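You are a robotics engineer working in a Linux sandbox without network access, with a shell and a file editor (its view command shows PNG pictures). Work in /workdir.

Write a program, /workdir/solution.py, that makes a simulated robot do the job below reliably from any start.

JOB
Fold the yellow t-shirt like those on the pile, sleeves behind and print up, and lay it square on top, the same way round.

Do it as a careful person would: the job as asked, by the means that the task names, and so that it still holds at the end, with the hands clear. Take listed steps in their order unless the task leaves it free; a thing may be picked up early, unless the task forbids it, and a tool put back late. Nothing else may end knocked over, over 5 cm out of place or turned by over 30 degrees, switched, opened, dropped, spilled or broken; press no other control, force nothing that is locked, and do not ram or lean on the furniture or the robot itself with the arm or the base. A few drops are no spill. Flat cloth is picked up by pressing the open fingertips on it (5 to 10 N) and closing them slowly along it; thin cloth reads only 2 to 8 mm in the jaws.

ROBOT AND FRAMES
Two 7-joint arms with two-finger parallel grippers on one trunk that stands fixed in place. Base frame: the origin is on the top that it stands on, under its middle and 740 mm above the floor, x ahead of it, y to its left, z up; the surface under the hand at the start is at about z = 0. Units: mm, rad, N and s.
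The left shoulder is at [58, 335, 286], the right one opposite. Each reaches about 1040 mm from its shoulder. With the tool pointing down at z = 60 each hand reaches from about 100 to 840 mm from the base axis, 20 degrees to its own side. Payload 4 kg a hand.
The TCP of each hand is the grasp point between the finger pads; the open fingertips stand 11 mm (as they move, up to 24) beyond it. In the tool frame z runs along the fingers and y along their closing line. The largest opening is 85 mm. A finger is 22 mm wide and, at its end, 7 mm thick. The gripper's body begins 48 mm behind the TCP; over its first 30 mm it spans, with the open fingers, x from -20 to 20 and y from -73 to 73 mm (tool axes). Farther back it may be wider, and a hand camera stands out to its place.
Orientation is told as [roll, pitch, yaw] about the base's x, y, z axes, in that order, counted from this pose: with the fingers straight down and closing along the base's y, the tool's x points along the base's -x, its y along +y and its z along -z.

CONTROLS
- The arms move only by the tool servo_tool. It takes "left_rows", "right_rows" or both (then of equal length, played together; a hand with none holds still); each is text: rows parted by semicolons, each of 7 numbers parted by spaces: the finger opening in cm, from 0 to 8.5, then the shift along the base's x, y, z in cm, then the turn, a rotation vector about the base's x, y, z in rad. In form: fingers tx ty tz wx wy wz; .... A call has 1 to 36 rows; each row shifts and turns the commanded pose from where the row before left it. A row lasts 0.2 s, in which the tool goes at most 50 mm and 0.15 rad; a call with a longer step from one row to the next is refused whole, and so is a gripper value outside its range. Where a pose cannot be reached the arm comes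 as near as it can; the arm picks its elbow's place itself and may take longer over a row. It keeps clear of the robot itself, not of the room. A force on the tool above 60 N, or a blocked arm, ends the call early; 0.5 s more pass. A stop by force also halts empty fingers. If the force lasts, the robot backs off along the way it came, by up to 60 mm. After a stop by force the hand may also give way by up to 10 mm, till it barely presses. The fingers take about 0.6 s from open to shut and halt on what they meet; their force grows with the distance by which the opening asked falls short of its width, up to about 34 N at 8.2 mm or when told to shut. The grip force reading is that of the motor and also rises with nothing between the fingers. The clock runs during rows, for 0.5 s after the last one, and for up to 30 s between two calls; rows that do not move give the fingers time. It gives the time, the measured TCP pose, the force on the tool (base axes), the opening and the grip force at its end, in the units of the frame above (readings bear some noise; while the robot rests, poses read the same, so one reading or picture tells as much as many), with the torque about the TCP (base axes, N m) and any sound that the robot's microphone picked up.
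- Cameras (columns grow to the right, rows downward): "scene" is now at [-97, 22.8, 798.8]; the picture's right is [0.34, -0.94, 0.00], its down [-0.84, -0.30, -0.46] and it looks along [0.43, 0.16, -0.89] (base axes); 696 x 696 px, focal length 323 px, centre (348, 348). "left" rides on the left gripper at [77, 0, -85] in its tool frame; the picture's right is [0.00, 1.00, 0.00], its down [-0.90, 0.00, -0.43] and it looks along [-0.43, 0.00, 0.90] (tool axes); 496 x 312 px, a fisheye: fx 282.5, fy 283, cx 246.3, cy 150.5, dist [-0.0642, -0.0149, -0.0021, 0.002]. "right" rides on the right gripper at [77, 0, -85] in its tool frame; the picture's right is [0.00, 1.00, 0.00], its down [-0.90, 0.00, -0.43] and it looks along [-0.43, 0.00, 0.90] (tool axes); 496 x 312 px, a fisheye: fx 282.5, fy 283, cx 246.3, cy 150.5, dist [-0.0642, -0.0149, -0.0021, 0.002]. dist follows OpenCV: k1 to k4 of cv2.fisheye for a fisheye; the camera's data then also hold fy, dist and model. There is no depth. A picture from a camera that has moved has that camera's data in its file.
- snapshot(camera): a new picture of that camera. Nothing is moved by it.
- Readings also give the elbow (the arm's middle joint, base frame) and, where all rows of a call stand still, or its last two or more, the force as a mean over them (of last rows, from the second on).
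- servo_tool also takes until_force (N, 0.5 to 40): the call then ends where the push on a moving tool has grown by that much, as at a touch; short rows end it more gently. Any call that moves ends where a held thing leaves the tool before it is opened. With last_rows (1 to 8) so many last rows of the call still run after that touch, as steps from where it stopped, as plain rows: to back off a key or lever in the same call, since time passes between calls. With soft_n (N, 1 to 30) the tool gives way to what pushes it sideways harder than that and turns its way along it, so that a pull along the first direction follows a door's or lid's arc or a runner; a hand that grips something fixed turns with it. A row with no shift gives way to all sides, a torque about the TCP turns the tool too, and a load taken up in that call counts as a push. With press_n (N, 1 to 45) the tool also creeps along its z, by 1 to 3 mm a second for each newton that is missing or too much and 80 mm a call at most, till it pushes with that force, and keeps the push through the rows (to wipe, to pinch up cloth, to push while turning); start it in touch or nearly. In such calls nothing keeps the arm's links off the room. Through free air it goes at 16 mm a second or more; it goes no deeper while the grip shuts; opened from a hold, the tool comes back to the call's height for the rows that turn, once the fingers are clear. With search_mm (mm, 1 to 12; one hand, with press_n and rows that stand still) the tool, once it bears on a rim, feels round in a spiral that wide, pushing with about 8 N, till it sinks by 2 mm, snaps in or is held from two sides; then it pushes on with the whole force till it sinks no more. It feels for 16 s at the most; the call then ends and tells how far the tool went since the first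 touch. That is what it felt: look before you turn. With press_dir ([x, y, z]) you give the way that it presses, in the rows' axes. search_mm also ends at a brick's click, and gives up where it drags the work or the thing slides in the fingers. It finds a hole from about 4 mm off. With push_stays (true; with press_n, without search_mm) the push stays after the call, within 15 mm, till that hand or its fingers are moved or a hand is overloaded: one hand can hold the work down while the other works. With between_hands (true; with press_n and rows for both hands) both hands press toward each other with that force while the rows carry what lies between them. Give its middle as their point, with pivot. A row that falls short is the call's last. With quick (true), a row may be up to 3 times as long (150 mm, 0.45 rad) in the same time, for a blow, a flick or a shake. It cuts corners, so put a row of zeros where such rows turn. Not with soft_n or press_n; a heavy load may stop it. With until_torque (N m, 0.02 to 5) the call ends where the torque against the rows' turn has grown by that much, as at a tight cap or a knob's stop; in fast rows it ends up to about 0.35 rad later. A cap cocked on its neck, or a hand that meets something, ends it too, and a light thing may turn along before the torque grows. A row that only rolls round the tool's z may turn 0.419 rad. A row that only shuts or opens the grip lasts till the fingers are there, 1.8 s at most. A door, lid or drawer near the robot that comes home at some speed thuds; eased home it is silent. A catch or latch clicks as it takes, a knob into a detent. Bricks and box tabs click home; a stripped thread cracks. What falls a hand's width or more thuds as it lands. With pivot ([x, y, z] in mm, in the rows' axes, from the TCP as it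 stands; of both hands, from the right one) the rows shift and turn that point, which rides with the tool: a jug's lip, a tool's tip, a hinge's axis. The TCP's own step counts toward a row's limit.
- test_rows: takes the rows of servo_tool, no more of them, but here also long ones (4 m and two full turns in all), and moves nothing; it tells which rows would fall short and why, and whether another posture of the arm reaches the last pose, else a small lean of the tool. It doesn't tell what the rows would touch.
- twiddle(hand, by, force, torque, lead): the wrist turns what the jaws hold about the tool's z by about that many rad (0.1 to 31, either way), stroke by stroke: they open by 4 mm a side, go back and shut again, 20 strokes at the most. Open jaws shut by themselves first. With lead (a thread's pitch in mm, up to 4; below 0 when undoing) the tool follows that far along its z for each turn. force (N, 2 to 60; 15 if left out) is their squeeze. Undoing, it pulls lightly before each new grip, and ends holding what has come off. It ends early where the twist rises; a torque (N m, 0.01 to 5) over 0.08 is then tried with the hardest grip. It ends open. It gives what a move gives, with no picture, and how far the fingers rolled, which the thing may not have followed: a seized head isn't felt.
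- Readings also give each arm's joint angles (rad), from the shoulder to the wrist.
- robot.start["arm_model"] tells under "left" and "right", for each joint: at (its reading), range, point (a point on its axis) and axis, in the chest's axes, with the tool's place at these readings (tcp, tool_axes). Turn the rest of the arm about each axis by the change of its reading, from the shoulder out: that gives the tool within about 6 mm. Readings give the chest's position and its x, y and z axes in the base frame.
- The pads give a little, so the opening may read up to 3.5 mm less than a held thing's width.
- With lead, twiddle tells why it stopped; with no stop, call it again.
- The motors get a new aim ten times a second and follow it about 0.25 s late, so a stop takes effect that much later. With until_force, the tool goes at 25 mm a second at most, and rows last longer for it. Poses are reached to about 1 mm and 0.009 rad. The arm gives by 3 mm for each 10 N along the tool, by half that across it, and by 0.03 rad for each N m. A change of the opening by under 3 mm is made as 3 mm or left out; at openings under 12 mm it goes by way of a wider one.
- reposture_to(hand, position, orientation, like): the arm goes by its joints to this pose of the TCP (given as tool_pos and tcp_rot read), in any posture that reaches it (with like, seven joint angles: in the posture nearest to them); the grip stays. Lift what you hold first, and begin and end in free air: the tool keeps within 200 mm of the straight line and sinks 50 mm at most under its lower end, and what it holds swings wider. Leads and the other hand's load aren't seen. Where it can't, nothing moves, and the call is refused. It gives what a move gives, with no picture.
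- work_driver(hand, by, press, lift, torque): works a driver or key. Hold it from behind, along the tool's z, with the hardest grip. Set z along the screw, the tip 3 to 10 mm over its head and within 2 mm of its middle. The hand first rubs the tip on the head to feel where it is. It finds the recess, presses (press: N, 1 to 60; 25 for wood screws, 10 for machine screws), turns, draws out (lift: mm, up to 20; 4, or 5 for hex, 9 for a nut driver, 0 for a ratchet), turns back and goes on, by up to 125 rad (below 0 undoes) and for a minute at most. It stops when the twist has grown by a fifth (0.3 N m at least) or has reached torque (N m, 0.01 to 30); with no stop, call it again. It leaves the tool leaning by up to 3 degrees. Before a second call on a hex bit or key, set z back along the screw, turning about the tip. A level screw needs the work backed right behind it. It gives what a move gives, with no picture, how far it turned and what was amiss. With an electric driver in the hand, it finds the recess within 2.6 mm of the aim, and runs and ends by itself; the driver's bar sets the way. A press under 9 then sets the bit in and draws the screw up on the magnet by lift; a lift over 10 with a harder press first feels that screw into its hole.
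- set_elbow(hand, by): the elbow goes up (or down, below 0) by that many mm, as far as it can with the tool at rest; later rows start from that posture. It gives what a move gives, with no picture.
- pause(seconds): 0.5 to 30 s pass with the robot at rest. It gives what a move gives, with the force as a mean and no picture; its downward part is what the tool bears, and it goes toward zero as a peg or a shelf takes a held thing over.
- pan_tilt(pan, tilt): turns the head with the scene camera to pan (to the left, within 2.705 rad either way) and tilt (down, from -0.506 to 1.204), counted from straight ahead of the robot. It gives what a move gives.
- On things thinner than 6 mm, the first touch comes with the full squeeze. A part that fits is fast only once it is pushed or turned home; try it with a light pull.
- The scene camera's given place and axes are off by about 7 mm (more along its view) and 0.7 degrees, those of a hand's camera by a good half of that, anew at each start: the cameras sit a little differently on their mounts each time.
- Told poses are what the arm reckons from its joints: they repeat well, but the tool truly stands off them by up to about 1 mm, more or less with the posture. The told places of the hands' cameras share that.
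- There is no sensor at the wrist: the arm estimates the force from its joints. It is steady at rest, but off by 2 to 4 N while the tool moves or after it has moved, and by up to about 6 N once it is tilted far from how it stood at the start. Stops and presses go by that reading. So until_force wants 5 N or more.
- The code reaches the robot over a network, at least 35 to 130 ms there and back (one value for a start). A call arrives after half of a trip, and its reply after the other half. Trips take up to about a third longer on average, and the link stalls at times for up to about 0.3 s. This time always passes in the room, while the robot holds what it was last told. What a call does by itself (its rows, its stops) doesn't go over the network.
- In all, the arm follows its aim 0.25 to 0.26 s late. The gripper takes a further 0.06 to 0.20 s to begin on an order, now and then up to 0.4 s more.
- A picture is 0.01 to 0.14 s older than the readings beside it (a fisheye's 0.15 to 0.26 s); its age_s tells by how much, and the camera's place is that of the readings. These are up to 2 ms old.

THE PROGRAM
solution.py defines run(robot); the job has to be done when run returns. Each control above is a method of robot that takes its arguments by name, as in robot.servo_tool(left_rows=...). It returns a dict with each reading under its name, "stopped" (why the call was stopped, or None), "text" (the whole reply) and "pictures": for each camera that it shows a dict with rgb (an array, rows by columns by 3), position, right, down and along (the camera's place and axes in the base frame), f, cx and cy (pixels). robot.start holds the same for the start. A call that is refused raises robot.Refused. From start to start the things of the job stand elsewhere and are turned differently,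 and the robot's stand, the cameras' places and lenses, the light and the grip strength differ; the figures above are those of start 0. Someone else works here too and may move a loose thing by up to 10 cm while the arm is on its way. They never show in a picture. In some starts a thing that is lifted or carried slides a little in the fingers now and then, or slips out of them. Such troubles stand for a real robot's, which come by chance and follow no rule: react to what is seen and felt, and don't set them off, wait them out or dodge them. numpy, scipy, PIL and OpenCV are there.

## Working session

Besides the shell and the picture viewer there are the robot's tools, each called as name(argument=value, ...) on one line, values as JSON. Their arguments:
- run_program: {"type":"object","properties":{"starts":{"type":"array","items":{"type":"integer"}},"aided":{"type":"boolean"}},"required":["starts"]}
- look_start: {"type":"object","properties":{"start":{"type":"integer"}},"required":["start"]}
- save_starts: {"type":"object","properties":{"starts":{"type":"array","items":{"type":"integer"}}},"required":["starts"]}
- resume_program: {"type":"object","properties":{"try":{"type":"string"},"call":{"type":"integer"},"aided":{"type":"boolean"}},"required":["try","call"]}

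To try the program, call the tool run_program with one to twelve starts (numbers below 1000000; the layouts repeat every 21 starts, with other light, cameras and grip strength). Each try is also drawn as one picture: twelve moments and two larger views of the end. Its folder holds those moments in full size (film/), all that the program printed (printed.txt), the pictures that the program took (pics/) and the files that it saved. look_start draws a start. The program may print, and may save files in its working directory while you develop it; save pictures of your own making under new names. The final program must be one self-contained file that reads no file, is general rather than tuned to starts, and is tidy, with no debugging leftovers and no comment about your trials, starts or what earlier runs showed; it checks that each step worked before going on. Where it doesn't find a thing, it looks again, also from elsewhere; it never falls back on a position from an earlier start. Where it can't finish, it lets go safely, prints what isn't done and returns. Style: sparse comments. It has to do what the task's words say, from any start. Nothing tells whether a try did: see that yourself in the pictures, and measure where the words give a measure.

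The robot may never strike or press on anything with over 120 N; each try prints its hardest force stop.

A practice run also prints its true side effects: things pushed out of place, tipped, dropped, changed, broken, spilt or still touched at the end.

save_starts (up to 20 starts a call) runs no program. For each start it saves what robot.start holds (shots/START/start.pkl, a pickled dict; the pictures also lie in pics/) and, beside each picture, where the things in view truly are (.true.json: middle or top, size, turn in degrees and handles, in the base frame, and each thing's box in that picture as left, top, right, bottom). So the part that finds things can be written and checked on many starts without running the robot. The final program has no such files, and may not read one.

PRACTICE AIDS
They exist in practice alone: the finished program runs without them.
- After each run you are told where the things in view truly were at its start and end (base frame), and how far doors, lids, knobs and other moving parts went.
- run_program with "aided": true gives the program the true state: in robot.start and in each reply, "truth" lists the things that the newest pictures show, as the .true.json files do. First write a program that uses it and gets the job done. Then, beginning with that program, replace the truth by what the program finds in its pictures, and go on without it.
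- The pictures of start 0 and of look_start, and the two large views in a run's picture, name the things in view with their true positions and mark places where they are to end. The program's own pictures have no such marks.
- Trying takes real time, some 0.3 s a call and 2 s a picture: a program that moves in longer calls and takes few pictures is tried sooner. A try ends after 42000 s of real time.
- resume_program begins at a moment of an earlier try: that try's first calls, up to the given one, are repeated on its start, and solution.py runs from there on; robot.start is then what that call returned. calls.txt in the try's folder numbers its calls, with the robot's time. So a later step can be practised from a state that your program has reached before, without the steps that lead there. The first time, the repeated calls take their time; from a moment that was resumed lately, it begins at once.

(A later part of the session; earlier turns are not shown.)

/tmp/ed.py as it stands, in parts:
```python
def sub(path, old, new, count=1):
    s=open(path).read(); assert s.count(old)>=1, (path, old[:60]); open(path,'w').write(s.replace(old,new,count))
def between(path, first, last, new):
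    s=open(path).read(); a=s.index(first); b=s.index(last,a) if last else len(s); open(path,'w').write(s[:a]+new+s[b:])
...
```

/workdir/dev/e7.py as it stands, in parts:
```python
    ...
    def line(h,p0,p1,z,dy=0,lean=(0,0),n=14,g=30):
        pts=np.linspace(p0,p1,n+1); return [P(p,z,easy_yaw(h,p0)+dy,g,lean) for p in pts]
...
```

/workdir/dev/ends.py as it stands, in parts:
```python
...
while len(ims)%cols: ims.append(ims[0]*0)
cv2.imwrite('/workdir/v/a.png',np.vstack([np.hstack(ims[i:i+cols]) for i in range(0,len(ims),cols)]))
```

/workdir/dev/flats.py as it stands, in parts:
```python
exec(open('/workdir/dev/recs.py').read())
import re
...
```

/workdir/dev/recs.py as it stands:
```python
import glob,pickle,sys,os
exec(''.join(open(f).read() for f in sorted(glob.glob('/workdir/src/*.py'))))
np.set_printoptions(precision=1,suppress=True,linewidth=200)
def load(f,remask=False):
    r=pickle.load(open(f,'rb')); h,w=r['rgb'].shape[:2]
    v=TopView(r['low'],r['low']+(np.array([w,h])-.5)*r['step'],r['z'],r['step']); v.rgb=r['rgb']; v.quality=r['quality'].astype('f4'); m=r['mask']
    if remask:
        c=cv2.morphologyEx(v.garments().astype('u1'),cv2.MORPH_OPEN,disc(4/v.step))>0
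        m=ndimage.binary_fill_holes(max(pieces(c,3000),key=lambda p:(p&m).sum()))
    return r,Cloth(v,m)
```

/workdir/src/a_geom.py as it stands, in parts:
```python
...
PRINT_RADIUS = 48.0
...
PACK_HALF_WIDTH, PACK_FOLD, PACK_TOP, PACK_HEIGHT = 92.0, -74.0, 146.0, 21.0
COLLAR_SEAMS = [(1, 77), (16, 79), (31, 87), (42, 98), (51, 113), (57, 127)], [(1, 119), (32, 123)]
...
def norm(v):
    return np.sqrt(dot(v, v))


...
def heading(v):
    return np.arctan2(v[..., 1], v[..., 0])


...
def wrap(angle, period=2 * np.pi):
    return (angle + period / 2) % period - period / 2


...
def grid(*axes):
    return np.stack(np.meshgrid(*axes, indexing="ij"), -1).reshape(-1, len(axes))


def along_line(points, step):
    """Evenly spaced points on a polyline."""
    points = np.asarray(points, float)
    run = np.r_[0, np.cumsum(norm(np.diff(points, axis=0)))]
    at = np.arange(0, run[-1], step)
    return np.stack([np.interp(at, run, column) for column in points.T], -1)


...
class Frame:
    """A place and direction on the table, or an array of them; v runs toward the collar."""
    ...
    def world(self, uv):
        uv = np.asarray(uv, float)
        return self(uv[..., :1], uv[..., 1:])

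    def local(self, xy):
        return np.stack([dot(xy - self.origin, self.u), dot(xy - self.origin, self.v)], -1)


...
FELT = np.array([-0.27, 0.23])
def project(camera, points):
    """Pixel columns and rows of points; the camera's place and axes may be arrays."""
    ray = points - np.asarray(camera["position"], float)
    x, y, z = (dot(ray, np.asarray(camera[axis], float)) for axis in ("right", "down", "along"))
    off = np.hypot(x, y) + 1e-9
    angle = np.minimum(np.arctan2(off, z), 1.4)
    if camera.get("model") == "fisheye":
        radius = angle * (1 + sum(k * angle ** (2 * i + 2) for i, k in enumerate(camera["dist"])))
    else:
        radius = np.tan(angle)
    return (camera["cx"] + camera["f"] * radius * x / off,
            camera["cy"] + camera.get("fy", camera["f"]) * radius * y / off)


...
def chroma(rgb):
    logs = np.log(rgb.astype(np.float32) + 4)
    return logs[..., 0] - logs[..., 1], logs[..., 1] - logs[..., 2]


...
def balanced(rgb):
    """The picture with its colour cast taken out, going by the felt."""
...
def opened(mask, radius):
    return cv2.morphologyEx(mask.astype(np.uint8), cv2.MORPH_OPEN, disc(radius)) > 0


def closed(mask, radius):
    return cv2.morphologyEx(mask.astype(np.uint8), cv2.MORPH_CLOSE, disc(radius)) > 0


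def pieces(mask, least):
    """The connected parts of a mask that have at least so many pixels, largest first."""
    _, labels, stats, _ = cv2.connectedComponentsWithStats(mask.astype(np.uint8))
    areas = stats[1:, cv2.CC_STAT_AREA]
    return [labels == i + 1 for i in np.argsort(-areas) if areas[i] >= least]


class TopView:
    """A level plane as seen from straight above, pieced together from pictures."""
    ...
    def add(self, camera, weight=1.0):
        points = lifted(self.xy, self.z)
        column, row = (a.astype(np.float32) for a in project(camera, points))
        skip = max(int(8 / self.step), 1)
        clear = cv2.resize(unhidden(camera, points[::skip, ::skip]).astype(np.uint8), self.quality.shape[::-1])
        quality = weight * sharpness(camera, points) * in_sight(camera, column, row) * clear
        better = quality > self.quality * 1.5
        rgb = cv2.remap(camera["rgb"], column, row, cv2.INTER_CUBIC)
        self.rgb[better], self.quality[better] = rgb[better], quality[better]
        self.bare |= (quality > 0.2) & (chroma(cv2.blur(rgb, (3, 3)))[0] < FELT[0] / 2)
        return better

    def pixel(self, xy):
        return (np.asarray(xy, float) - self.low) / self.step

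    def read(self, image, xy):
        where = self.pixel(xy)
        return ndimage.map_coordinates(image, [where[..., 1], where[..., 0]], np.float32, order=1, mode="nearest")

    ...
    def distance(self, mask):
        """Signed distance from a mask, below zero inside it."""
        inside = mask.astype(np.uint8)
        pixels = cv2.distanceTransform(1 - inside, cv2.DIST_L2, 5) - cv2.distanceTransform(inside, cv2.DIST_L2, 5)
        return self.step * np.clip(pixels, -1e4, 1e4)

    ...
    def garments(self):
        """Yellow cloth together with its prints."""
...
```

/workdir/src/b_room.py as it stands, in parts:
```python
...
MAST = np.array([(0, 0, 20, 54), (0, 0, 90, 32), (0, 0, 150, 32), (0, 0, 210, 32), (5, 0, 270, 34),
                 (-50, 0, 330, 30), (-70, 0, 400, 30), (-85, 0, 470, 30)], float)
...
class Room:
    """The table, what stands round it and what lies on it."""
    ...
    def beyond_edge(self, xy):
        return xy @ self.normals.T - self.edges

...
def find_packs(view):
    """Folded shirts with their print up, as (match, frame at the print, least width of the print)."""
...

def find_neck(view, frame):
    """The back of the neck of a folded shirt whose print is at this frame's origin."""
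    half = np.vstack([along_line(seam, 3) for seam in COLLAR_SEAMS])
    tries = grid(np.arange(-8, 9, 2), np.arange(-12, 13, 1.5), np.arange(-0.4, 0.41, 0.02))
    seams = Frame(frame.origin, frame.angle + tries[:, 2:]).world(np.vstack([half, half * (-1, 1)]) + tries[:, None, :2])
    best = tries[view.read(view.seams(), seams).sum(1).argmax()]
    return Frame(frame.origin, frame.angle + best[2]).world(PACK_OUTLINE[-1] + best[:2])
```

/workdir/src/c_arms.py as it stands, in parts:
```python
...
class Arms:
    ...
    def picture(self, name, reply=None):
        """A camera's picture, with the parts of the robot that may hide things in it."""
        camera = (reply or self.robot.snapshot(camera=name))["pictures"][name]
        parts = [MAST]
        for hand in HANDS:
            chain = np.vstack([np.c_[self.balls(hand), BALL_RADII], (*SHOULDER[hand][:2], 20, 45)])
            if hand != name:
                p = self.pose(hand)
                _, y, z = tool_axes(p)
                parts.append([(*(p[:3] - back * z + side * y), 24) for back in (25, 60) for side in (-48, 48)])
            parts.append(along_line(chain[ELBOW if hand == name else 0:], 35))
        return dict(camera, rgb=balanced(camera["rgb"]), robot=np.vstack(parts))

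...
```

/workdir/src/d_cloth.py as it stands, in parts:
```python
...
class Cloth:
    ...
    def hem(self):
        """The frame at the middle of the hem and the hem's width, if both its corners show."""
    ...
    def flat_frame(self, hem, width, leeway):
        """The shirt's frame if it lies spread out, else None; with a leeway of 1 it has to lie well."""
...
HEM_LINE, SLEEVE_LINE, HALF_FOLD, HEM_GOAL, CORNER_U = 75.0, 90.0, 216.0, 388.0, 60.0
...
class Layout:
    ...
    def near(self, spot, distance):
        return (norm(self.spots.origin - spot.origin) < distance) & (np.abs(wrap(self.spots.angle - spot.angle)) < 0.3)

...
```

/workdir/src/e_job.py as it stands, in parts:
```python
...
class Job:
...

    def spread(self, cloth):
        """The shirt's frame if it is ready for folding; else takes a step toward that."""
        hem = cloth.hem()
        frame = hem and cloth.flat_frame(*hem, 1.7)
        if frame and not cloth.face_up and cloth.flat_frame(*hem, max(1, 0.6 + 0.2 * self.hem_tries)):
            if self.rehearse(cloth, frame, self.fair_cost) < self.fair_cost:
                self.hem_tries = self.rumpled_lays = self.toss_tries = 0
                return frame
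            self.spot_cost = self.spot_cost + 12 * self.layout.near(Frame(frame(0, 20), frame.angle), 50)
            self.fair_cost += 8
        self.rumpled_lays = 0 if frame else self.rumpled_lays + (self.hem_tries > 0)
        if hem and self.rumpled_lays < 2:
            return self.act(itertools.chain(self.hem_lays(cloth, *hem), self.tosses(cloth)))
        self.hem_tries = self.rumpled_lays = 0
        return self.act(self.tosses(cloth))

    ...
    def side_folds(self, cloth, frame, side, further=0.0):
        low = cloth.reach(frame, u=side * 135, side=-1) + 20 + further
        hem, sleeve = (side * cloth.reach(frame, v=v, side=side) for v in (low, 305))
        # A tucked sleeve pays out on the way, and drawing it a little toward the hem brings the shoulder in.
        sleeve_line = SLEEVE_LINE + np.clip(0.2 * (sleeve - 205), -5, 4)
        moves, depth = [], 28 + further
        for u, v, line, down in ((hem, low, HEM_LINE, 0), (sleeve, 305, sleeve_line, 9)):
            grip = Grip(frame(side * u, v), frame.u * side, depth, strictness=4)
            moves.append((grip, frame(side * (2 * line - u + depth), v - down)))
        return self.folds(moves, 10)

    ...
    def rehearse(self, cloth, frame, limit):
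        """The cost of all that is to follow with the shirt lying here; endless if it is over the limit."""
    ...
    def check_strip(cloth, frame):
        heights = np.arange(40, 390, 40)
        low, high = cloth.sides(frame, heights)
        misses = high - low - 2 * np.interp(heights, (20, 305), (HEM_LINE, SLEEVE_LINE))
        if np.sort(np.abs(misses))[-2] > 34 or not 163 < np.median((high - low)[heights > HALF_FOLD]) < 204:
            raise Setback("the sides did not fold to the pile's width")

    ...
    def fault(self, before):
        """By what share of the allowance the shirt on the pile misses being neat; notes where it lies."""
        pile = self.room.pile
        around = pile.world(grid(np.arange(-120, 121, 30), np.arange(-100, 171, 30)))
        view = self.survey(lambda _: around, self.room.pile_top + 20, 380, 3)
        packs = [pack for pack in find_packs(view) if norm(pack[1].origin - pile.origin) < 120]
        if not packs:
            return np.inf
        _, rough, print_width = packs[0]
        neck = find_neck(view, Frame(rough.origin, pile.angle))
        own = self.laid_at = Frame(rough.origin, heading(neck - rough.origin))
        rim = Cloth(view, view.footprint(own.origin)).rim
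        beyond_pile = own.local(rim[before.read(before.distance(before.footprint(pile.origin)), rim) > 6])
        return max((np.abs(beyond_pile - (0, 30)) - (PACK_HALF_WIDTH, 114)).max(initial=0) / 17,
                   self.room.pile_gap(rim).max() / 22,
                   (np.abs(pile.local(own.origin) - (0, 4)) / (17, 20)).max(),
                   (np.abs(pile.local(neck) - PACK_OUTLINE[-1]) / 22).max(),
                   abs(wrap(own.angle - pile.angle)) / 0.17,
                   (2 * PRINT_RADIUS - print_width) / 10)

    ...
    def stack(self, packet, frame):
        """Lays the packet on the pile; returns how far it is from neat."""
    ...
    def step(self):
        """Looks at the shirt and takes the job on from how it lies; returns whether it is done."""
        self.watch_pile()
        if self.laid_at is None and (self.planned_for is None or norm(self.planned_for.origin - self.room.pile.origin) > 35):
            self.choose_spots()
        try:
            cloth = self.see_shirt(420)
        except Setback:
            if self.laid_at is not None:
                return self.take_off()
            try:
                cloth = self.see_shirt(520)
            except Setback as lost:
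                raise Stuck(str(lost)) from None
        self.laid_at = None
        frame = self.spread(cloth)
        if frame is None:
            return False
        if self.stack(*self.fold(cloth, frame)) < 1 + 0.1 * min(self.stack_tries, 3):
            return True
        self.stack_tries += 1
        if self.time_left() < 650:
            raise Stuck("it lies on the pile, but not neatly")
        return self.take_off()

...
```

```bash
cd /workdir && sed -n 20,40p src/a_geom.py; cat > dev/neck.py <<'EOF'
exec(open('/workdir/dev/recs.py').read())
ims=[];Z=[]
for f in sorted(glob.glob('/workdir/runs/02[4-9]*/*_end.pkl')):
    r,c=load(f); v=c.view; pile=Frame(*r['frame']); t=r['truth']; q=r['pile']
    if not t: continue
    ps=[p for p in find_packs(v) if norm(p[1].origin-pile.origin)<120]
    if not ps: continue
    o=ps[0][1].origin; n=find_neck(v,Frame(o,pile.angle)); F=Frame(q['centre'][:2],np.radians(q['yaw']+90))
    e=pile.local(n)-(0,36)-F.local(np.array(t['neck'][:2])); Z.append(e)
    sc=.9;U,V=np.meshgrid(np.arange(-110,110,1/sc),np.arange(165,55,-1/sc)); P=v.pixel(pile.world(np.stack([U,V],-1))).astype('f4')
    im=cv2.remap(r['rgb'][...,::-1].copy(),P[...,0],P[...,1],cv2.INTER_CUBIC); px=lambda p:((pile.local(np.array(p,float)[...,:2])-(-110,165))*(sc,-sc)).round().astype('i4')
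    cv2.circle(im,tuple(px(n).tolist()),2,(0,0,255),-1); cv2.circle(im,tuple(px(t['neck']).tolist()),2,(255,255,255),-1)
    cv2.putText(im,f.split('start')[1][:-8],(3,12),0,.4,(255,255,255),1); ims.append(im)
Z=np.array(Z);print(len(Z),Z.mean(0),Z.std(0),np.percentile(np.abs(Z),[50,90,100],axis=0))
cols=8
while len(ims)%cols: ims.append(ims[0]*0)
cv2.imwrite('/workdir/v/a.png',np.vstack([np.hstack(ims[i:i+cols]) for i in range(0,len(ims),cols)]))
EOF
python3 dev/neck.py
```

```text
UPPER_ARM, FOREARM, HAND, TIP = 421.0, 314.0, 334.0, 24.0
UP = np.array([0.0, 0.0, 1.0])

# The garment, as (u, v): across from its middle and up from its hem.
HALF_WIDTH, LENGTH = 158.0, 436.0
HALF_OUTLINE = np.array([(0, 0), (158, 0), (163, 259), (201, 255), (238, 332), (128, 400),
                         (63, 427), (50, 435), (25, 427), (0, 425)], float)
OUTLINE = np.vstack([HALF_OUTLINE, HALF_OUTLINE[-2:0:-1] * (-1, 1)])
PRINT_RADIUS = 48.0
# A folded one, as (u, v) from the middle of its print.
PACK_HALF_WIDTH, PACK_FOLD, PACK_TOP, PACK_HEIGHT = 92.0, -74.0, 146.0, 21.0
COLLAR_SEAMS = [(1, 77), (16, 79), (31, 87), (42, 98), (51, 113), (57, 127)], [(1, 119), (32, 123)]
PACK_OUTLINE = np.array([(0, -73), (72, -72), (82, -60), (88, 108), (62, 127), (49, 141), (25, 132), (0, 130)], float)


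class Setback(Exception):
    """A step did not work, but the job can be taken up again."""


class Miss(Setback):
    """A pinch got no hold, and the cloth lies much as it did."""
63 [0.2 1.2] [7.1 9. ] [[ 3.9  4.3]
 [ 9.6 13.1]
 [30.  45.9]]
```

View /workdir/v/a.png

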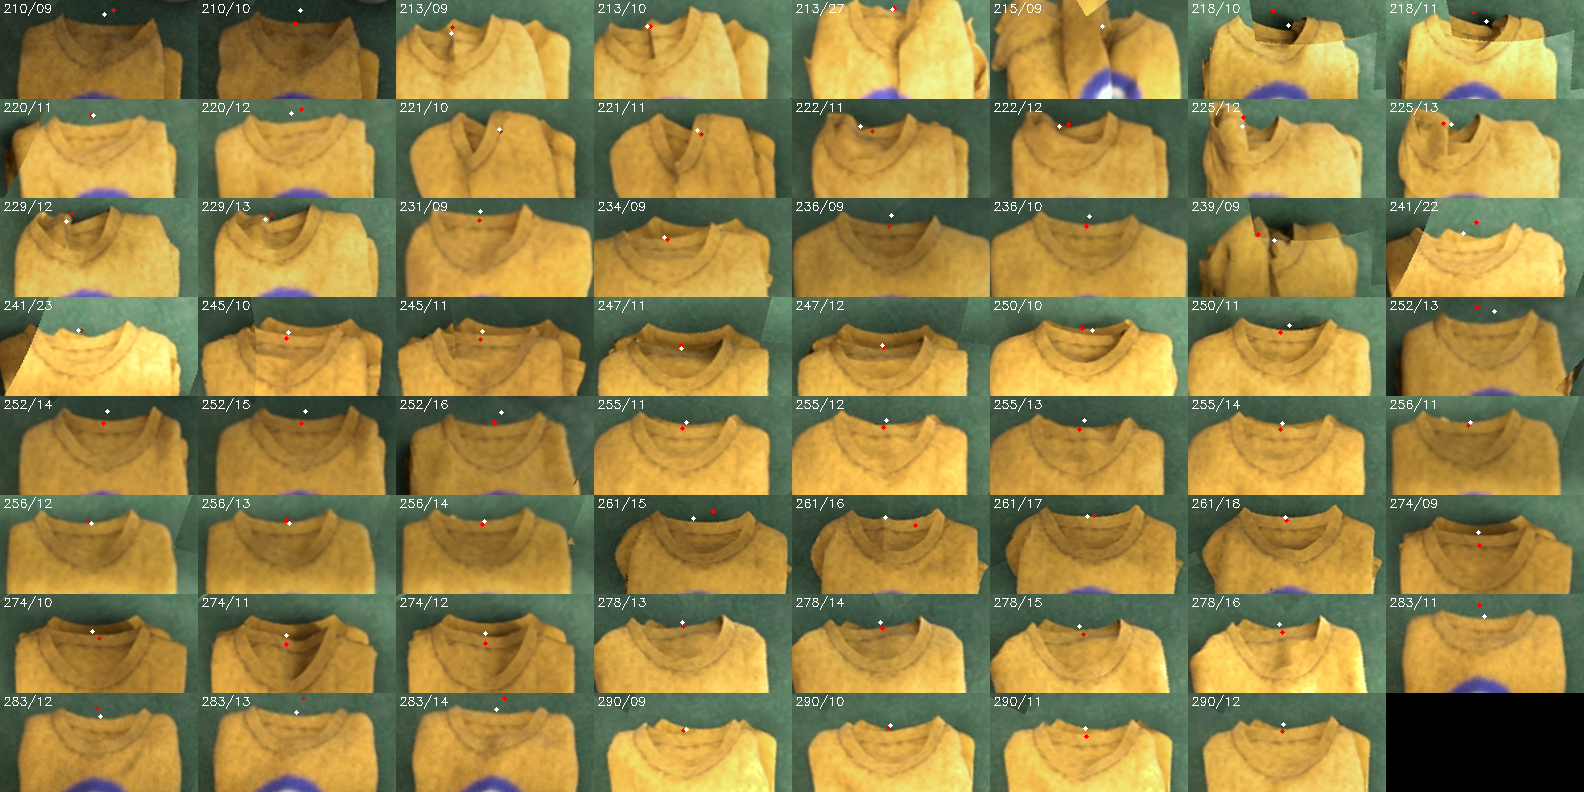

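```bash
cd /workdir && cat > /tmp/avg.py <<'EOF'
exec(open('/workdir/dev/recs.py').read())
import json
A=[];B=[]
for n in '236/09 236/10 252/14 255/12 255/13 256/12 256/14 261/18 290/10 290/12 250/11 278/14'.split():
    s,k=n.split('/'); f=glob.glob(f'/workdir/runs/02[56]_start{s}/{k}_end.pkl')[0]
    r,c=load(f); v=c.view; pile=Frame(*r['frame']); o=find_packs(v)[0][1].origin
    half = np.vstack([along_line(seam, 3) for seam in COLLAR_SEAMS])
    tries = grid(np.arange(-8, 9, 1), np.arange(-12, 13, 1), np.arange(-0.2, 0.21, 0.01))
    seams = Frame(o, pile.angle + tries[:, 2:]).world(np.vstack([half, half * (-1, 1)]) + tries[:, None, :2])
    b = tries[v.read(v.seams(), seams).sum(1).argmax()]; print(n,b)
    F=Frame(o,pile.angle+b[2]); U,V=np.meshgrid(np.arange(-90,90,.2),np.arange(150,60,-.2)); P=F.world(np.stack([U,V],-1)+b[:2])
    A.append(v.read(v.seams(),P)); B.append(v.read(v.rgb[...,0],P))
A=np.mean(A,0);A=(A+A[:,::-1])/2; B=np.mean(B,0); im=cv2.cvtColor(np.clip(128-A*6000,0,255).astype('u1'),cv2.COLOR_GRAY2BGR)
for u in range(0,90,10): cv2.line(im,(450+u*5,0),(450+u*5,450),(0,120,0),1)
for w in range(60,150,10): cv2.line(im,(450,(150-w)*5),(900,(150-w)*5),(0,120,0),1); cv2.putText(im,str(w),(860,(150-w)*5),0,.4,(0,0,255))
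for p in half: cv2.circle(im,(int(450-p[0]*5),int((150-p[1])*5)),1,(0,0,255),-1)
cv2.imwrite('/workdir/v/a.png',im)
for d in sorted(glob.glob('/workdir/runs/026*')):
    fs=sorted(glob.glob(d+'/*_end.pkl'))
    if not fs: continue
    r=pickle.load(open(fs[-1],'rb')); pile=Frame(*r['frame'])
    print(d[-3:],[(os.path.basename(j)[:-5],pile.local(np.array(json.load(open(j))['position'][:2])).round()) for j in sorted(glob.glob(d+'/pics/*.json'))[-4:] if 'scene' not in j])
EOF
python3 /tmp/avg.py
```

```text
236/09 [-6. -4.  0.]
236/10 [-8. -6.  0.]
252/14 [-7.  -5.   0.1]
255/12 [-8.  -3.   0.1]
255/13 [-7.  -2.   0.1]
256/12 [-1.  0. -0.]
256/14 [-5. -5.  0.]
261/18 [-5. -9.  0.]
290/10 [-7. -2.  0.]
290/12 [-1. -3. -0.]
250/11 [-7.  -3.   0.1]
278/14 [ 8.   0.  -0.2]
252 [('339_right', array([20., 15.])), ('370_left', array([-115.,  -39.])), ('372_left', array([  16., -118.]))]
255 [('242_left', array([51.,  6.])), ('272_left', array([ 9., 93.])), ('274_left', array([51.,  4.]))]
256 [('296_left', array([-47.,  52.])), ('298_left', array([27., 32.])), ('300_left', array([-106.,   55.]))]
261 [('315_right', array([131.,  25.])), ('345_right', array([40., 60.])), ('347_right', array([123., 118.]))]
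274 [('205_left', array([ 31., -15.])), ('236_left', array([-32.,  72.])), ('238_left', array([ 32., -17.]))]
278 [('295_right', array([74., 76.])), ('325_right', array([-39.,  11.])), ('327_right', array([79.,  9.]))]
283 [('256_left', array([108., -62.])), ('287_left', array([ 51., -36.])), ('289_left', array([108., -62.]))]
290 [('238_right', array([95., 31.])), ('269_right', array([90., 16.])), ('271_right', array([96., 31.]))]
```

View /workdir/v/a.png

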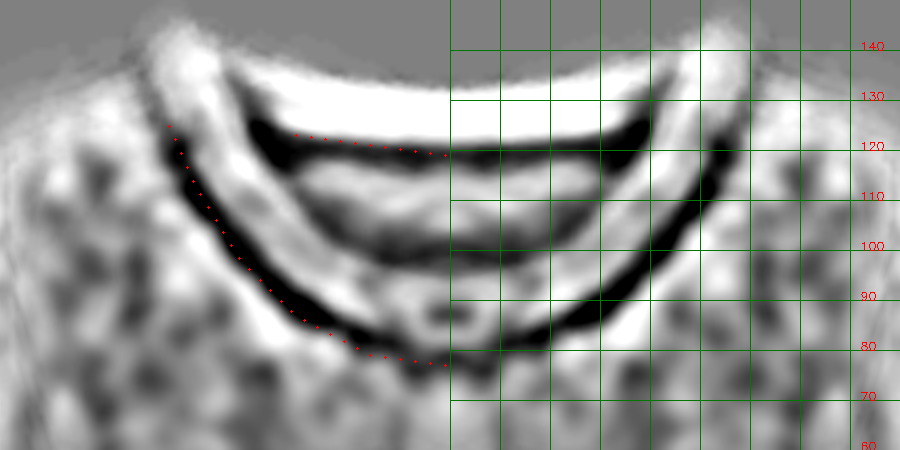

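```bash
cd /workdir && rm -rf /tmp/src_026 && cp -r src /tmp/src_026 && cat > /tmp/e1.py <<'EOF'
exec(open('/tmp/ed.py').read())
sub(A,"COLLAR_SEAMS = [(1, 77), (16, 79), (31, 87), (42, 98), (51, 113), (57, 127)], [(1, 119), (32, 123)]\n",
"""COLLAR_SEAMS = ([(1, 79), (16, 82), (31, 89), (42, 100), (51, 113), (56, 124)],
                [(1, 99), (16, 101), (28, 108), (39, 124)], [(1, 119), (32, 121)])
COLLAR_RIBS = [(1, 91), (20, 92), (36, 103), (45, 120), (51, 135)], [(1, 127), (34, 131)]
""")
between(B,"def find_neck","    return Frame(frame.origin, frame.angle + best[2])",'''def find_neck(view, frame):
    """The back of the neck of a folded shirt whose print is at this frame's origin."""
    tries, dark = grid(np.arange(-8, 9, 2), np.arange(-15, 8, 1.5), np.arange(-0.4, 0.41, 0.02)), view.seams()

    def darkness(lines):
        half = np.vstack([along_line(line, 3) for line in lines])
        marks = np.vstack([half, half * (-1, 1)]) + tries[:, None, :2]
        return view.read(dark, Frame(frame.origin, frame.angle + tries[:, 2:]).world(marks)).sum(1)

    best = tries[np.argmax(darkness(COLLAR_SEAMS) - 0.5 * darkness(COLLAR_RIBS))]
''')
EOF
cat /tmp/ed.py; python3 /tmp/e1.py; tail -16 src/b_room.py; python3 dev/neck.py
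```

```text
def sub(path, old, new, count=1):
    s=open(path).read(); assert s.count(old)>=1, (path, old[:60]); open(path,'w').write(s.replace(old,new,count))
def between(path, first, last, new):
    s=open(path).read(); a=s.index(first); b=s.index(last,a) if last else len(s); open(path,'w').write(s[:a]+new+s[b:])
A,B,C,D,E=['/workdir/src/'+n+'.py' for n in('a_geom','b_room','c_arms','d_cloth','e_job')]
        width = np.ptp(way(angles) @ hull[:, 0].T, axis=1).min()
        found.append((match.max(), Frame(centre, angles[match.argmax()]), width))
    return sorted(found, key=lambda pack: -pack[0])


def find_neck(view, frame):
    """The back of the neck of a folded shirt whose print is at this frame's origin."""
    tries, dark = grid(np.arange(-8, 9, 2), np.arange(-15, 8, 1.5), np.arange(-0.4, 0.41, 0.02)), view.seams()

    def darkness(lines):
        half = np.vstack([along_line(line, 3) for line in lines])
        marks = np.vstack([half, half * (-1, 1)]) + tries[:, None, :2]
        return view.read(dark, Frame(frame.origin, frame.angle + tries[:, 2:]).world(marks)).sum(1)

    best = tries[np.argmax(darkness(COLLAR_SEAMS) - 0.5 * darkness(COLLAR_RIBS))]
    return Frame(frame.origin, frame.angle + best[2]).world(PACK_OUTLINE[-1] + best[:2])
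63 [-1.3 -2.7] [9.3 8.6] [[ 3.6  4.8]
 [ 9.5 12. ]
 [53.3 43.1]]
```

View /workdir/v/a.png

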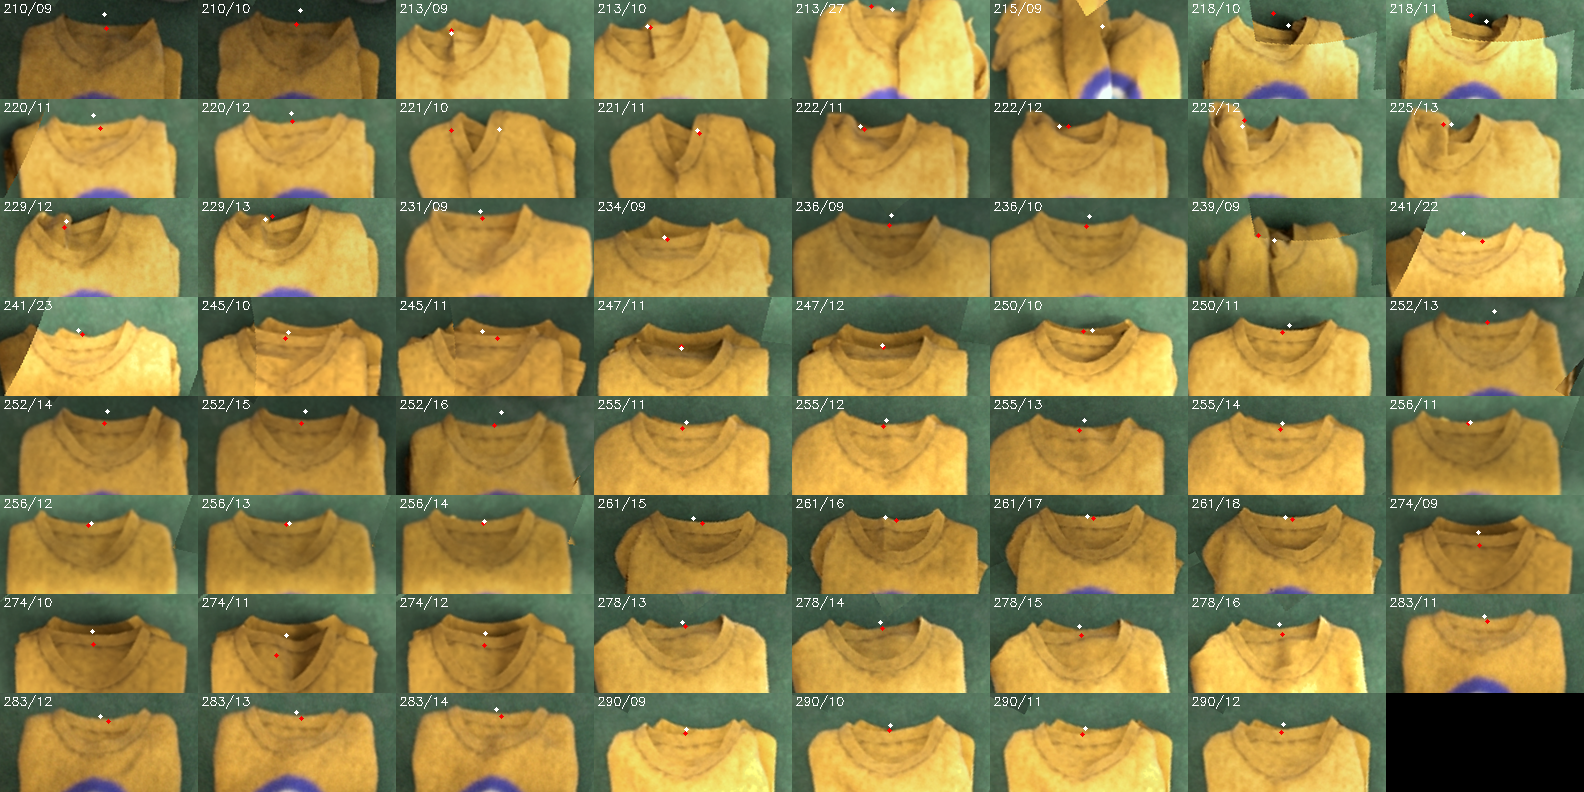

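```bash
cd /workdir && cat > dev/faults.py <<'EOF'
exec(open('/workdir/dev/recs.py').read())
for f in sorted(sum((glob.glob(f'/workdir/runs/{a}*/*_end.pkl') for a in sys.argv[1:]),[])):
    r,c=load(f); v=c.view; pile=Frame(*r['frame']); t=r['truth']; q=r['pile']
    ps=[p for p in find_packs(v) if norm(p[1].origin-pile.origin)<120]
    if not ps or not t or 'before' not in r: continue
    o=ps[0][1].origin; n=find_neck(v,Frame(o,pile.angle)); F=Frame(q['centre'][:2],np.radians(q['yaw']+90))
    n=n[0] if isinstance(n,tuple) else n
    tries, dark = grid(np.arange(-8, 9, 2), np.arange(-15, 8, 1.5), np.arange(-0.4, 0.41, 0.02)), v.seams()
    def darkness(lines,d=dark):
        half = np.vstack([along_line(line, 3) for line in lines])
        marks = np.vstack([half, half * (-1, 1)]) + tries[:, None, :2]
        return v.read(d, Frame(o, pile.angle + tries[:, 2:]).world(marks))
    a,b=darkness(COLLAR_SEAMS),darkness(COLLAR_RIBS); k=np.argmax(a.sum(1)-.5*b.sum(1)); sc=(a[k].mean()-b[k].mean())/np.r_[a[k],b[k]].std()
    own=Frame(o,heading(n-o)); rim=c.rim; B=np.zeros_like(c.mask); P=v.pixel(r['before']).round().astype(int); B[P[:,1],P[:,0]]=1; B=closed(B,2)
    bp=own.local(rim[v.read(v.distance(B),rim)>6]); pl=pile.local(rim)-(0,36)
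    e=lambda x:np.round(x).astype(int).tolist()
    ext=lambda x:e([x[:,0].min(),x[:,0].max(),x[:,1].min(),x[:,1].max()]) if len(x) else []
    print(f.split('start')[1][:-8],f'sc {sc:.2f}','own',ext(bp),'rim',ext(pl),'print',e(pile.local(o)),round(ps[0][2]),'neck',e(pile.local(n)-(0,36)),'a',round(np.degrees(wrap(own.angle-pile.angle))),'| T',ext(F.local(np.array(t['corners'])[:,:2])),e(F.local(np.array(t['neck'][:2]))),t['top_z'])
EOF
python3 dev/faults.py 024 025 026
```

```text
210/09 sc 0.81 own [-15, 54, 125, 134] rim [-92, 88, -115, 108] print [0, 13] 86 neck [8, 98] a 4 | T [-87, 78, -94, 122] [2, 115] 87.0
210/10 sc 1.13 own [-19, 64, -90, 133] rim [-90, 89, -116, 114] print [0, 13] 88 neck [-1, 103] a 0 | T [-89, 81, -96, 126] [-1, 119] 79.0
213/09 sc 1.06 own [-85, 90, -82, 142] rim [-116, 84, -122, 111] print [-20, 7] 87 neck [-48, 96] a -13 | T [-111, 84, -121, 105] [-45, 91] 86.0
213/10 sc 1.44 own [-88, 89, -84, 142] rim [-116, 84, -124, 121] print [-17, 10] 88 neck [-48, 98] a -14 | T [-113, 87, -121, 114] [-47, 99] 83.0
213/27 sc 0.86 own [-82, 123, -79, 148] rim [-96, 117, -115, 133] print [-3, 22] 78 neck [-22, 122] a -8 | T [-76, 94, -98, 114] [3, 118] 87.0
215/09 sc 0.96 own [-124, 77, -116, 152] rim [-99, 102, -115, 161] print [23, 42] 71 neck [31, 144] a 4 | T [-93, 98, -106, 145] [15, 101] 89.0
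218/10 sc 1.00 own [-62, 54, 111, 123] rim [-96, 80, -115, 110] print [-11, 24] 86 neck [-16, 114] a -2 | T [-89, 68, -107, 109] [-10, 98] 86.0
218/11 sc 0.64 own [-69, 76, -101, 125] rim [-96, 80, -115, 113] print [-13, 24] 87 neck [-15, 112] a -1 | T [-90, 69, -114, 109] [-10, 103] 78.0
220/11 sc 0.92 own [-84, 81, -96, -37] rim [-93, 93, -120, 109] print [8, 16] 91 neck [1, 97] a -3 | T [-87, 92, -111, 106] [-1, 109] 81.0
220/12 sc 1.33 own [-89, 79, -96, 122] rim [-93, 94, -121, 113] print [8, 17] 89 neck [-5, 104] a -6 | T [-87, 93, -113, 110] [0, 112] 77.0
221/10 sc 0.72 own [-54, 92, -91, 149] rim [-96, 90, -116, 117] print [-4, 5] 79 neck [-49, 95] a -20 | T [-78, 93, -107, 107] [4, 93] 87.0
221/11 sc 0.79 own [-49, 95, -63, 144] rim [-94, 93, -116, 114] print [0, 6] 80 neck [7, 91] a 3 | T [-79, 93, -109, 107] [3, 92] 84.0
222/11 sc 1.22 own [-45, 57, 131, 150] rim [-90, 87, -115, 115] print [-14, 6] 81 neck [-30, 96] a -7 | T [-73, 75, -109, 115] [-30, 99] 88.0
222/12 sc 1.30 own [-54, 55, 129, 147] rim [-89, 89, -115, 117] print [-13, 10] 84 neck [-23, 99] a -5 | T [-74, 75, -110, 117] [-28, 99] 82.0
225/12 sc 1.00 own [-40, 49, 118, 157] rim [-95, 83, -115, 125] print [-17, 14] 81 neck [-48, 106] a -14 | T [-84, 82, -99, 116] [-52, 94] 92.0
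225/13 sc 0.78 own [-45, 54, 118, 152] rim [-98, 84, -115, 120] print [-17, 13] 83 neck [-47, 101] a -13 | T [-87, 85, -98, 116] [-40, 96] 77.0
229/12 sc 1.02 own [-43, 101, 101, 139] rim [-96, 87, -115, 116] print [-11, 18] 86 neck [-39, 97] a -13 | T [-86, 81, -92, 111] [-29, 106] 85.0
229/13 sc 1.02 own [-61, 96, 106, 135] rim [-94, 88, -115, 119] print [-11, 19] 90 neck [-28, 110] a -8 | T [-85, 85, -95, 112] [-28, 108] 74.0
231/09 sc 1.46 own [-85, 121, -91, 149] rim [-102, 108, -121, 120] print [-9, 6] 92 neck [-15, 107] a -2 | T [-109, 92, -113, 94] [-22, 112] 79.0
234/09 sc 1.46 own [-95, 88, -87, 135] rim [-122, 89, -124, 109] print [-13, -5] 89 neck [-29, 84] a -7 | T [-121, 85, -127, 86] [-30, 82] 77.0
236/09 sc 1.80 own [-110, 113, -90, 143] rim [-111, 112, -119, 114] print [1, 8] 90 neck [-2, 99] a -2 | T [-108, 115, -115, 89] [1, 105] 81.0
236/10 sc 1.68 own [-110, 111, -90, 142] rim [-112, 109, -119, 114] print [0, 9] 88 neck [-3, 97] a -1 | T [-108, 118, -110, 90] [1, 104] 76.0
239/09 sc 0.49 own [5, 8, 146, 148] rim [-99, 81, -115, 110] print [3, 1] 71 neck [-32, 88] a -16 | T [-83, 73, -108, 105] [-23, 76] 94.0
241/22 sc 0.71 own [-108, 91, -91, 112] rim [-111, 89, -124, 100] print [-4, 2] 91 neck [-3, 81] a 1 | T [-106, 81, -125, 87] [-19, 87] 80.0
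241/23 sc 1.03 own [-96, 83, -84, 127] rim [-112, 88, -124, 102] print [-3, 1] 88 neck [-18, 88] a -7 | T [-105, 83, -123, 88] [-18, 90] 74.0
245/10 sc 1.14 own [-94, 93, -67, 129] rim [-107, 90, -117, 102] print [-15, -14] 87 neck [-13, 83] a 1 | T [-102, 76, -123, 77] [-9, 85] 81.0
245/11 sc 0.75 own [-108, 97, -72, 122] rim [-109, 91, -118, 101] print [-14, -15] 85 neck [2, 83] a 7 | T [-97, 99, -123, 86] [-13, 86] 75.0
247/11 sc 1.27 own [-97, 85, -78, 126] rim [-107, 84, -131, 97] print [-6, -15] 89 neck [-13, 74] a -3 | T [-105, 89, -126, 73] [-10, 73] 77.0
247/12 sc 1.74 own [-97, 86, -78, 120] rim [-105, 86, -130, 97] print [-5, -14] 86 neck [-9, 74] a -2 | T [-103, 93, -125, 72] [-7, 76] 77.0
250/10 sc 1.28 own [-108, 103, -83, 104] rim [-114, 97, -120, 100] print [-6, -2] 90 neck [-6, 91] a 0 | T [-104, 87, -113, 84] [3, 88] 80.0
250/11 sc 1.80 own [-107, 93, -83, 103] rim [-113, 92, -120, 104] print [-7, -1] 88 neck [-6, 90] a 0 | T [-103, 88, -112, 84] [2, 94] 74.0
252/13 sc 1.28 own [-99, 93, -106, 134] rim [-93, 99, -127, 114] print [9, 14] 92 neck [2, 101] a -3 | T [-92, 85, -124, 102] [4, 105] 79.0
252/14 sc 1.80 own [-96, 96, -103, 144] rim [-91, 101, -129, 117] print [6, 9] 92 neck [5, 99] a 0 | T [-92, 78, -125, 101] [3, 104] 80.0
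252/15 sc 1.83 own [-95, 96, -103, 144] rim [-90, 101, -129, 118] print [5, 10] 94 neck [5, 100] a 0 | T [-92, 78, -125, 101] [3, 104] 80.0
252/16 sc 1.44 own [-97, 92, -105, 133] rim [-95, 95, -129, 111] print [6, 12] 89 neck [-1, 97] a -3 | T [-95, 84, -125, 102] [1, 103] 76.0
255/11 sc 1.72 own [-106, 80, -83, 141] rim [-119, 85, -115, 111] print [-14, 5] 86 neck [-12, 93] a 1 | T [-115, 79, -114, 87] [-9, 93] 82.0
255/12 sc 1.69 own [-108, 78, -82, 145] rim [-118, 85, -115, 113] print [-10, 4] 86 neck [-9, 95] a 1 | T [-111, 80, -117, 87] [-6, 95] 82.0
255/13 sc 1.68 own [-109, 80, -79, 144] rim [-120, 84, -116, 109] print [-12, 0] 87 neck [-11, 91] a 0 | T [-111, 80, -116, 87] [-6, 95] 82.0
255/14 sc 1.71 own [-109, 78, -80, 143] rim [-117, 87, -115, 112] print [-9, 3] 86 neck [-8, 93] a 1 | T [-112, 81, -118, 85] [-6, 92] 78.0
256/11 sc 1.50 own [-90, 57, 14, 143] rim [-105, 84, -115, 114] print [-11, 9] 91 neck [-19, 99] a -4 | T [-103, 73, -106, 100] [-18, 100] 81.0
256/12 sc 1.36 own [-94, 51, 11, 143] rim [-104, 86, -115, 111] print [-9, 6] 90 neck [-13, 96] a -2 | T [-96, 79, -104, 96] [-10, 99] 80.0
256/13 sc 1.36 own [-93, 52, 19, 142] rim [-103, 87, -115, 112] print [-7, 8] 90 neck [-12, 97] a -2 | T [-96, 79, -104, 96] [-10, 99] 80.0
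256/14 sc 1.56 own [-94, 53, 16, 143] rim [-105, 86, -115, 113] print [-9, 9] 90 neck [-14, 98] a -2 | T [-102, 77, -106, 97] [-14, 101] 77.0
261/15 sc 1.44 own [49, 97, -85, 138] rim [-88, 105, -115, 112] print [6, 11] 89 neck [10, 97] a 2 | T [-76, 102, -105, 108] [4, 108] 86.0
261/16 sc 1.53 own [-71, 102, -86, 139] rim [-90, 106, -115, 113] print [2, 12] 86 neck [5, 101] a 2 | T [-80, 96, -103, 97] [-3, 109] 86.0
261/17 sc 1.70 own [-82, 100, -89, 136] rim [-94, 103, -115, 115] print [1, 16] 89 neck [4, 104] a 1 | T [-76, 100, -103, 101] [1, 109] 86.0
261/18 sc 1.63 own [-67, 100, -82, 139] rim [-94, 104, -115, 117] print [2, 16] 89 neck [6, 103] a 2 | T [-81, 101, -104, 96] [2, 109] 78.0
274/09 sc 1.04 own [-86, 104, -71, 122] rim [-96, 97, -124, 98] print [-5, -18] 90 neck [-7, 73] a -1 | T [-83, 97, -113, 79] [-3, 83] 77.0
274/10 sc 1.05 own [-87, 103, -71, 123] rim [-95, 97, -125, 98] print [-4, -18] 90 neck [-6, 73] a -1 | T [-83, 97, -113, 79] [-3, 83] 77.0
274/11 sc 0.78 own [-89, 90, -74, -32] rim [-97, 88, -123, 99] print [-8, -20] 86 neck [-23, 61] a -7 | T [-84, 97, -115, 80] [-8, 79] 80.0
274/12 sc 1.13 own [-86, 94, -69, -42] rim [-97, 89, -122, 99] print [-8, -18] 90 neck [-13, 73] a -2 | T [-84, 93, -116, 79] [-7, 81] 73.0
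278/13 sc 1.73 own [-111, 81, -79, 134] rim [-116, 96, -115, 103] print [7, 0] 91 neck [-9, 93] a -7 | T [-109, 93, -112, 91] [-15, 95] 82.0
278/14 sc 1.71 own [-111, 81, -80, 133] rim [-117, 95, -116, 103] print [7, -1] 92 neck [-10, 92] a -7 | T [-109, 93, -111, 91] [-15, 95] 82.0
278/15 sc 1.01 own [-109, 80, -76, 125] rim [-112, 97, -118, 101] print [15, -6] 87 neck [-9, 83] a -10 | T [-93, 95, -116, 87] [-13, 90] 85.0
278/16 sc 1.17 own [-108, 80, -77, 121] rim [-109, 97, -118, 102] print [13, -6] 87 neck [-6, 85] a -8 | T [-94, 95, -118, 87] [-12, 92] 83.0
283/11 sc 0.73 own [-88, 95, -84, 127] rim [-94, 90, -115, 110] print [-6, 21] 95 neck [2, 99] a 4 | T [-85, 85, -104, 107] [2, 107] 84.0
283/12 sc 0.97 own [-92, 98, -80, 132] rim [-92, 91, -115, 111] print [-5, 20] 94 neck [10, 98] a 7 | T [-83, 85, -104, 108] [4, 106] 85.0
283/13 sc 1.00 own [-90, 100, -80, 129] rim [-94, 90, -115, 114] print [-9, 23] 93 neck [4, 101] a 6 | T [-87, 84, -102, 110] [2, 111] 84.0
283/14 sc 1.02 own [-90, 94, -79, 129] rim [-94, 93, -115, 113] print [-5, 23] 91 neck [6, 103] a 5 | T [-84, 87, -102, 111] [4, 114] 81.0
290/09 sc 1.37 own [-78, 89, -84, -54] rim [-97, 93, -124, 100] print [-6, -5] 91 neck [-9, 85] a -2 | T [-85, 77, -120, 90] [-7, 87] 87.0
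290/10 sc 1.63 own [17, 87, -85, -33] rim [-92, 93, -122, 103] print [-1, -2] 90 neck [-2, 88] a -1 | T [-80, 77, -119, 94] [-1, 92] 84.0
290/11 sc 1.29 own [-79, 87, -84, -58] rim [-95, 92, -124, 99] print [-4, -5] 85 neck [-7, 83] a -2 | T [-82, 77, -120, 90] [-4, 88] 83.0
290/12 sc 1.33 own [-73, 87, -84, -58] rim [-95, 92, -124, 103] print [-3, -4] 86 neck [-6, 85] a -1 | T [-84, 85, -114, 93] [-5, 93] 78.0
```

```bash
cd /workdir && cat > /tmp/e2.py <<'EOF'
exec(open('/tmp/ed.py').read())
sub(A,'''        rgb = cv2.remap(camera["rgb"], column, row, cv2.INTER_CUBIC)
        self.rgb[better], self.quality[better] = rgb[better], quality[better]
        self.bare |= (quality > 0.2) & (chroma(cv2.blur(rgb, (3, 3)))[0] < FELT[0] / 2)
        return better
''','''        rgb, raw = (cv2.remap(camera[name], column, row, cv2.INTER_CUBIC) for name in ("rgb", "raw"))
        # Glare makes wood look like cloth and cloth look white; there the earlier picture stays.
        glare = (raw[..., 0] > 244) & (~self.on_felt | (raw[..., 2] > 215))
        fresh = better & ~(glare & (self.quality > 0))
        self.rgb[fresh], self.quality[better] = rgb[fresh], quality[better]
        self.bare |= (quality > 0.2) & (chroma(cv2.blur(rgb, (3, 3)))[0] < FELT[0] / 2)
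        return fresh
''')
sub(C,'rgb=balanced(camera["rgb"]), robot=','rgb=balanced(camera["rgb"]), raw=camera["rgb"], robot=')
sub(E,"sleeve_line = SLEEVE_LINE + np.clip(","sleeve_line = SLEEVE_LINE + 3 + 2 * side + np.clip(")
sub(E,"not 163 < np.median","not 161 < np.median")
sub(E,'''        return max((np.abs(beyond_pile - (0, 30)) - (PACK_HALF_WIDTH, 114)).max(initial=0) / 17,''','''        return max((np.abs(beyond_pile - (0, 22)) - (88, 118)).max(initial=0) / 16,''')
sub(E,"/ (17, 20)).max(),","/ (16, 21)).max(),")
sub(E,"(2 * PRINT_RADIUS - print_width) / 10)","(2 * PRINT_RADIUS - print_width) / 13)")
sub(E,"< 1 + 0.1 * min(self.stack_tries, 3):","< 1 + 0.05 * min(self.stack_tries, 4):")
sub(E,'''        if frame and not cloth.face_up and cloth.flat_frame(*hem, max(1, 0.6 + 0.2 * self.hem_tries)):
            if self.rehearse(cloth, frame, self.fair_cost) < self.fair_cost:
                self.hem_tries = self.rumpled_lays = self.toss_tries = 0
                return frame
            self.spot_cost = self.spot_cost + 12 * self.layout.near(Frame(frame(0, 20), frame.angle), 50)
            self.fair_cost += 8
''','''        if frame and not cloth.face_up and cloth.flat_frame(*hem, max(1, 0.6 + 0.2 * self.hem_tries)):
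            if self.rehearse(cloth, frame, self.fair_cost) < self.fair_cost:
                self.hem_tries = self.rumpled_lays = self.toss_tries = 0
                return frame
            self.shun(frame, 12)
            self.fair_cost += 8
        elif hem and self.hem_tries and not frame:
            self.shun(hem[0], 4)
''')
sub(E,'''    def spread(self, cloth):''','''    def shun(self, frame, cost):
        self.spot_cost = self.spot_cost + cost * self.layout.near(Frame(frame(0, 20), frame.angle), 50)

    def spread(self, cloth):''')
EOF
python3 /tmp/e2.py; cat > /tmp/g.py <<'EOF'
exec(open('/workdir/dev/recs.py').read())
import json
d='/workdir/runs/026_start258/pics/'
def cam(n):
    j=json.load(open(d+n+'.json')); c={k:np.array(v) if isinstance(v,list) else v for k,v in j.items()}; raw=cv2.imread(d+n+'.png')[...,::-1].copy()
    return dict(c,raw=raw,rgb=balanced(raw),robot=MAST)
room=Room([cam('295_scene')]); ims=[]
for g in ('295_scene 297_right 299_right','276_scene 278_right 280_right','241_scene 243_right','223_scene 225_right 227_right'):
    v=TopView((0,-450),(600,300),4,1.25); v.on_felt=room.beyond_edge(v.xy).max(-1)<-4
    for n in g.split(): v.add(cam(n),.2 if 'scene' in n else 1)
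    m=ndimage.binary_fill_holes(pieces(opened(v.garments(),4/v.step),3000)[0]); im=v.rgb[...,::-1].copy(); cv2.drawContours(im,cv2.findContours(m.astype('u1'),0,1)[0],-1,(0,0,255),1); ims.append(im.transpose(1,0,2)[::-1,::-1])
cv2.imwrite('/workdir/v/a.png',np.vstack([np.hstack(ims[:2]),np.hstack(ims[2:])]))
EOF
python3 /tmp/g.py; cat dev/simall.sh; grep -h "^SPOT\|^CHOSEN\|^ROOM" runs/026_start268/log.txt | cut -c1-150
```

```text
#!/bin/bash
cd /workdir; export OMP_NUM_THREADS=1 OPENBLAS_NUM_THREADS=1
echo "$@" | tr ' ' '\n' | xargs -P2 -n1 python3 dev/sim.py
python3 dev/sum.py m "$@"
ROOM [730.4  77.  412.7 556.8] [0 1 0 0] shift [ 12.5 -12.5   0. ] home [358.3 581.2] [ 448.1 -368.9] cpu 1.6
SPOT 41/999 [319. 406.] @-104 place 3 16 17 4 1 cpu 7
SPOT 49/56 [424. 364.] @-119 place 5 18 17 4 4 cpu 8
SPOT 40/56 [449.  -8.] @136 place 7 5 21 1 6 cpu 8
SPOT inf/55 [399. 466.] @-104 place 5 24 x cpu 6
SPOT inf/55 [294. 506.] @-89 place 4 39 x cpu 5
SPOT 38/55 [492.  97.] @151 place 8 9 17 4 1 cpu 10
SPOT inf/53 [174. 466.] @-89 place 19 x cpu 1
SPOT 40/53 [514. 201.] @166 place 5 11 17 5 2 cpu 11
SPOT inf/53 [492. 277.] @-149 place 26 13 x cpu 6
SPOT inf/53 [534. 327.] @-179 place 12 18!! 18 x cpu 9
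SPOT inf/53 [209. 566.] @-74 place 11 39 x cpu 3
SPOT inf/53 [335. -14.] @91 place 17 5 18 8 x cpu 11
SPOT inf/53 [412. 397.] @-149 place 17 x cpu 2
SPOT 50/53 [420.  47.] @106 place 14 6 18 8 4 cpu 9
CHOSEN cpu 98 two True pile cost [15.9 71.1]
```

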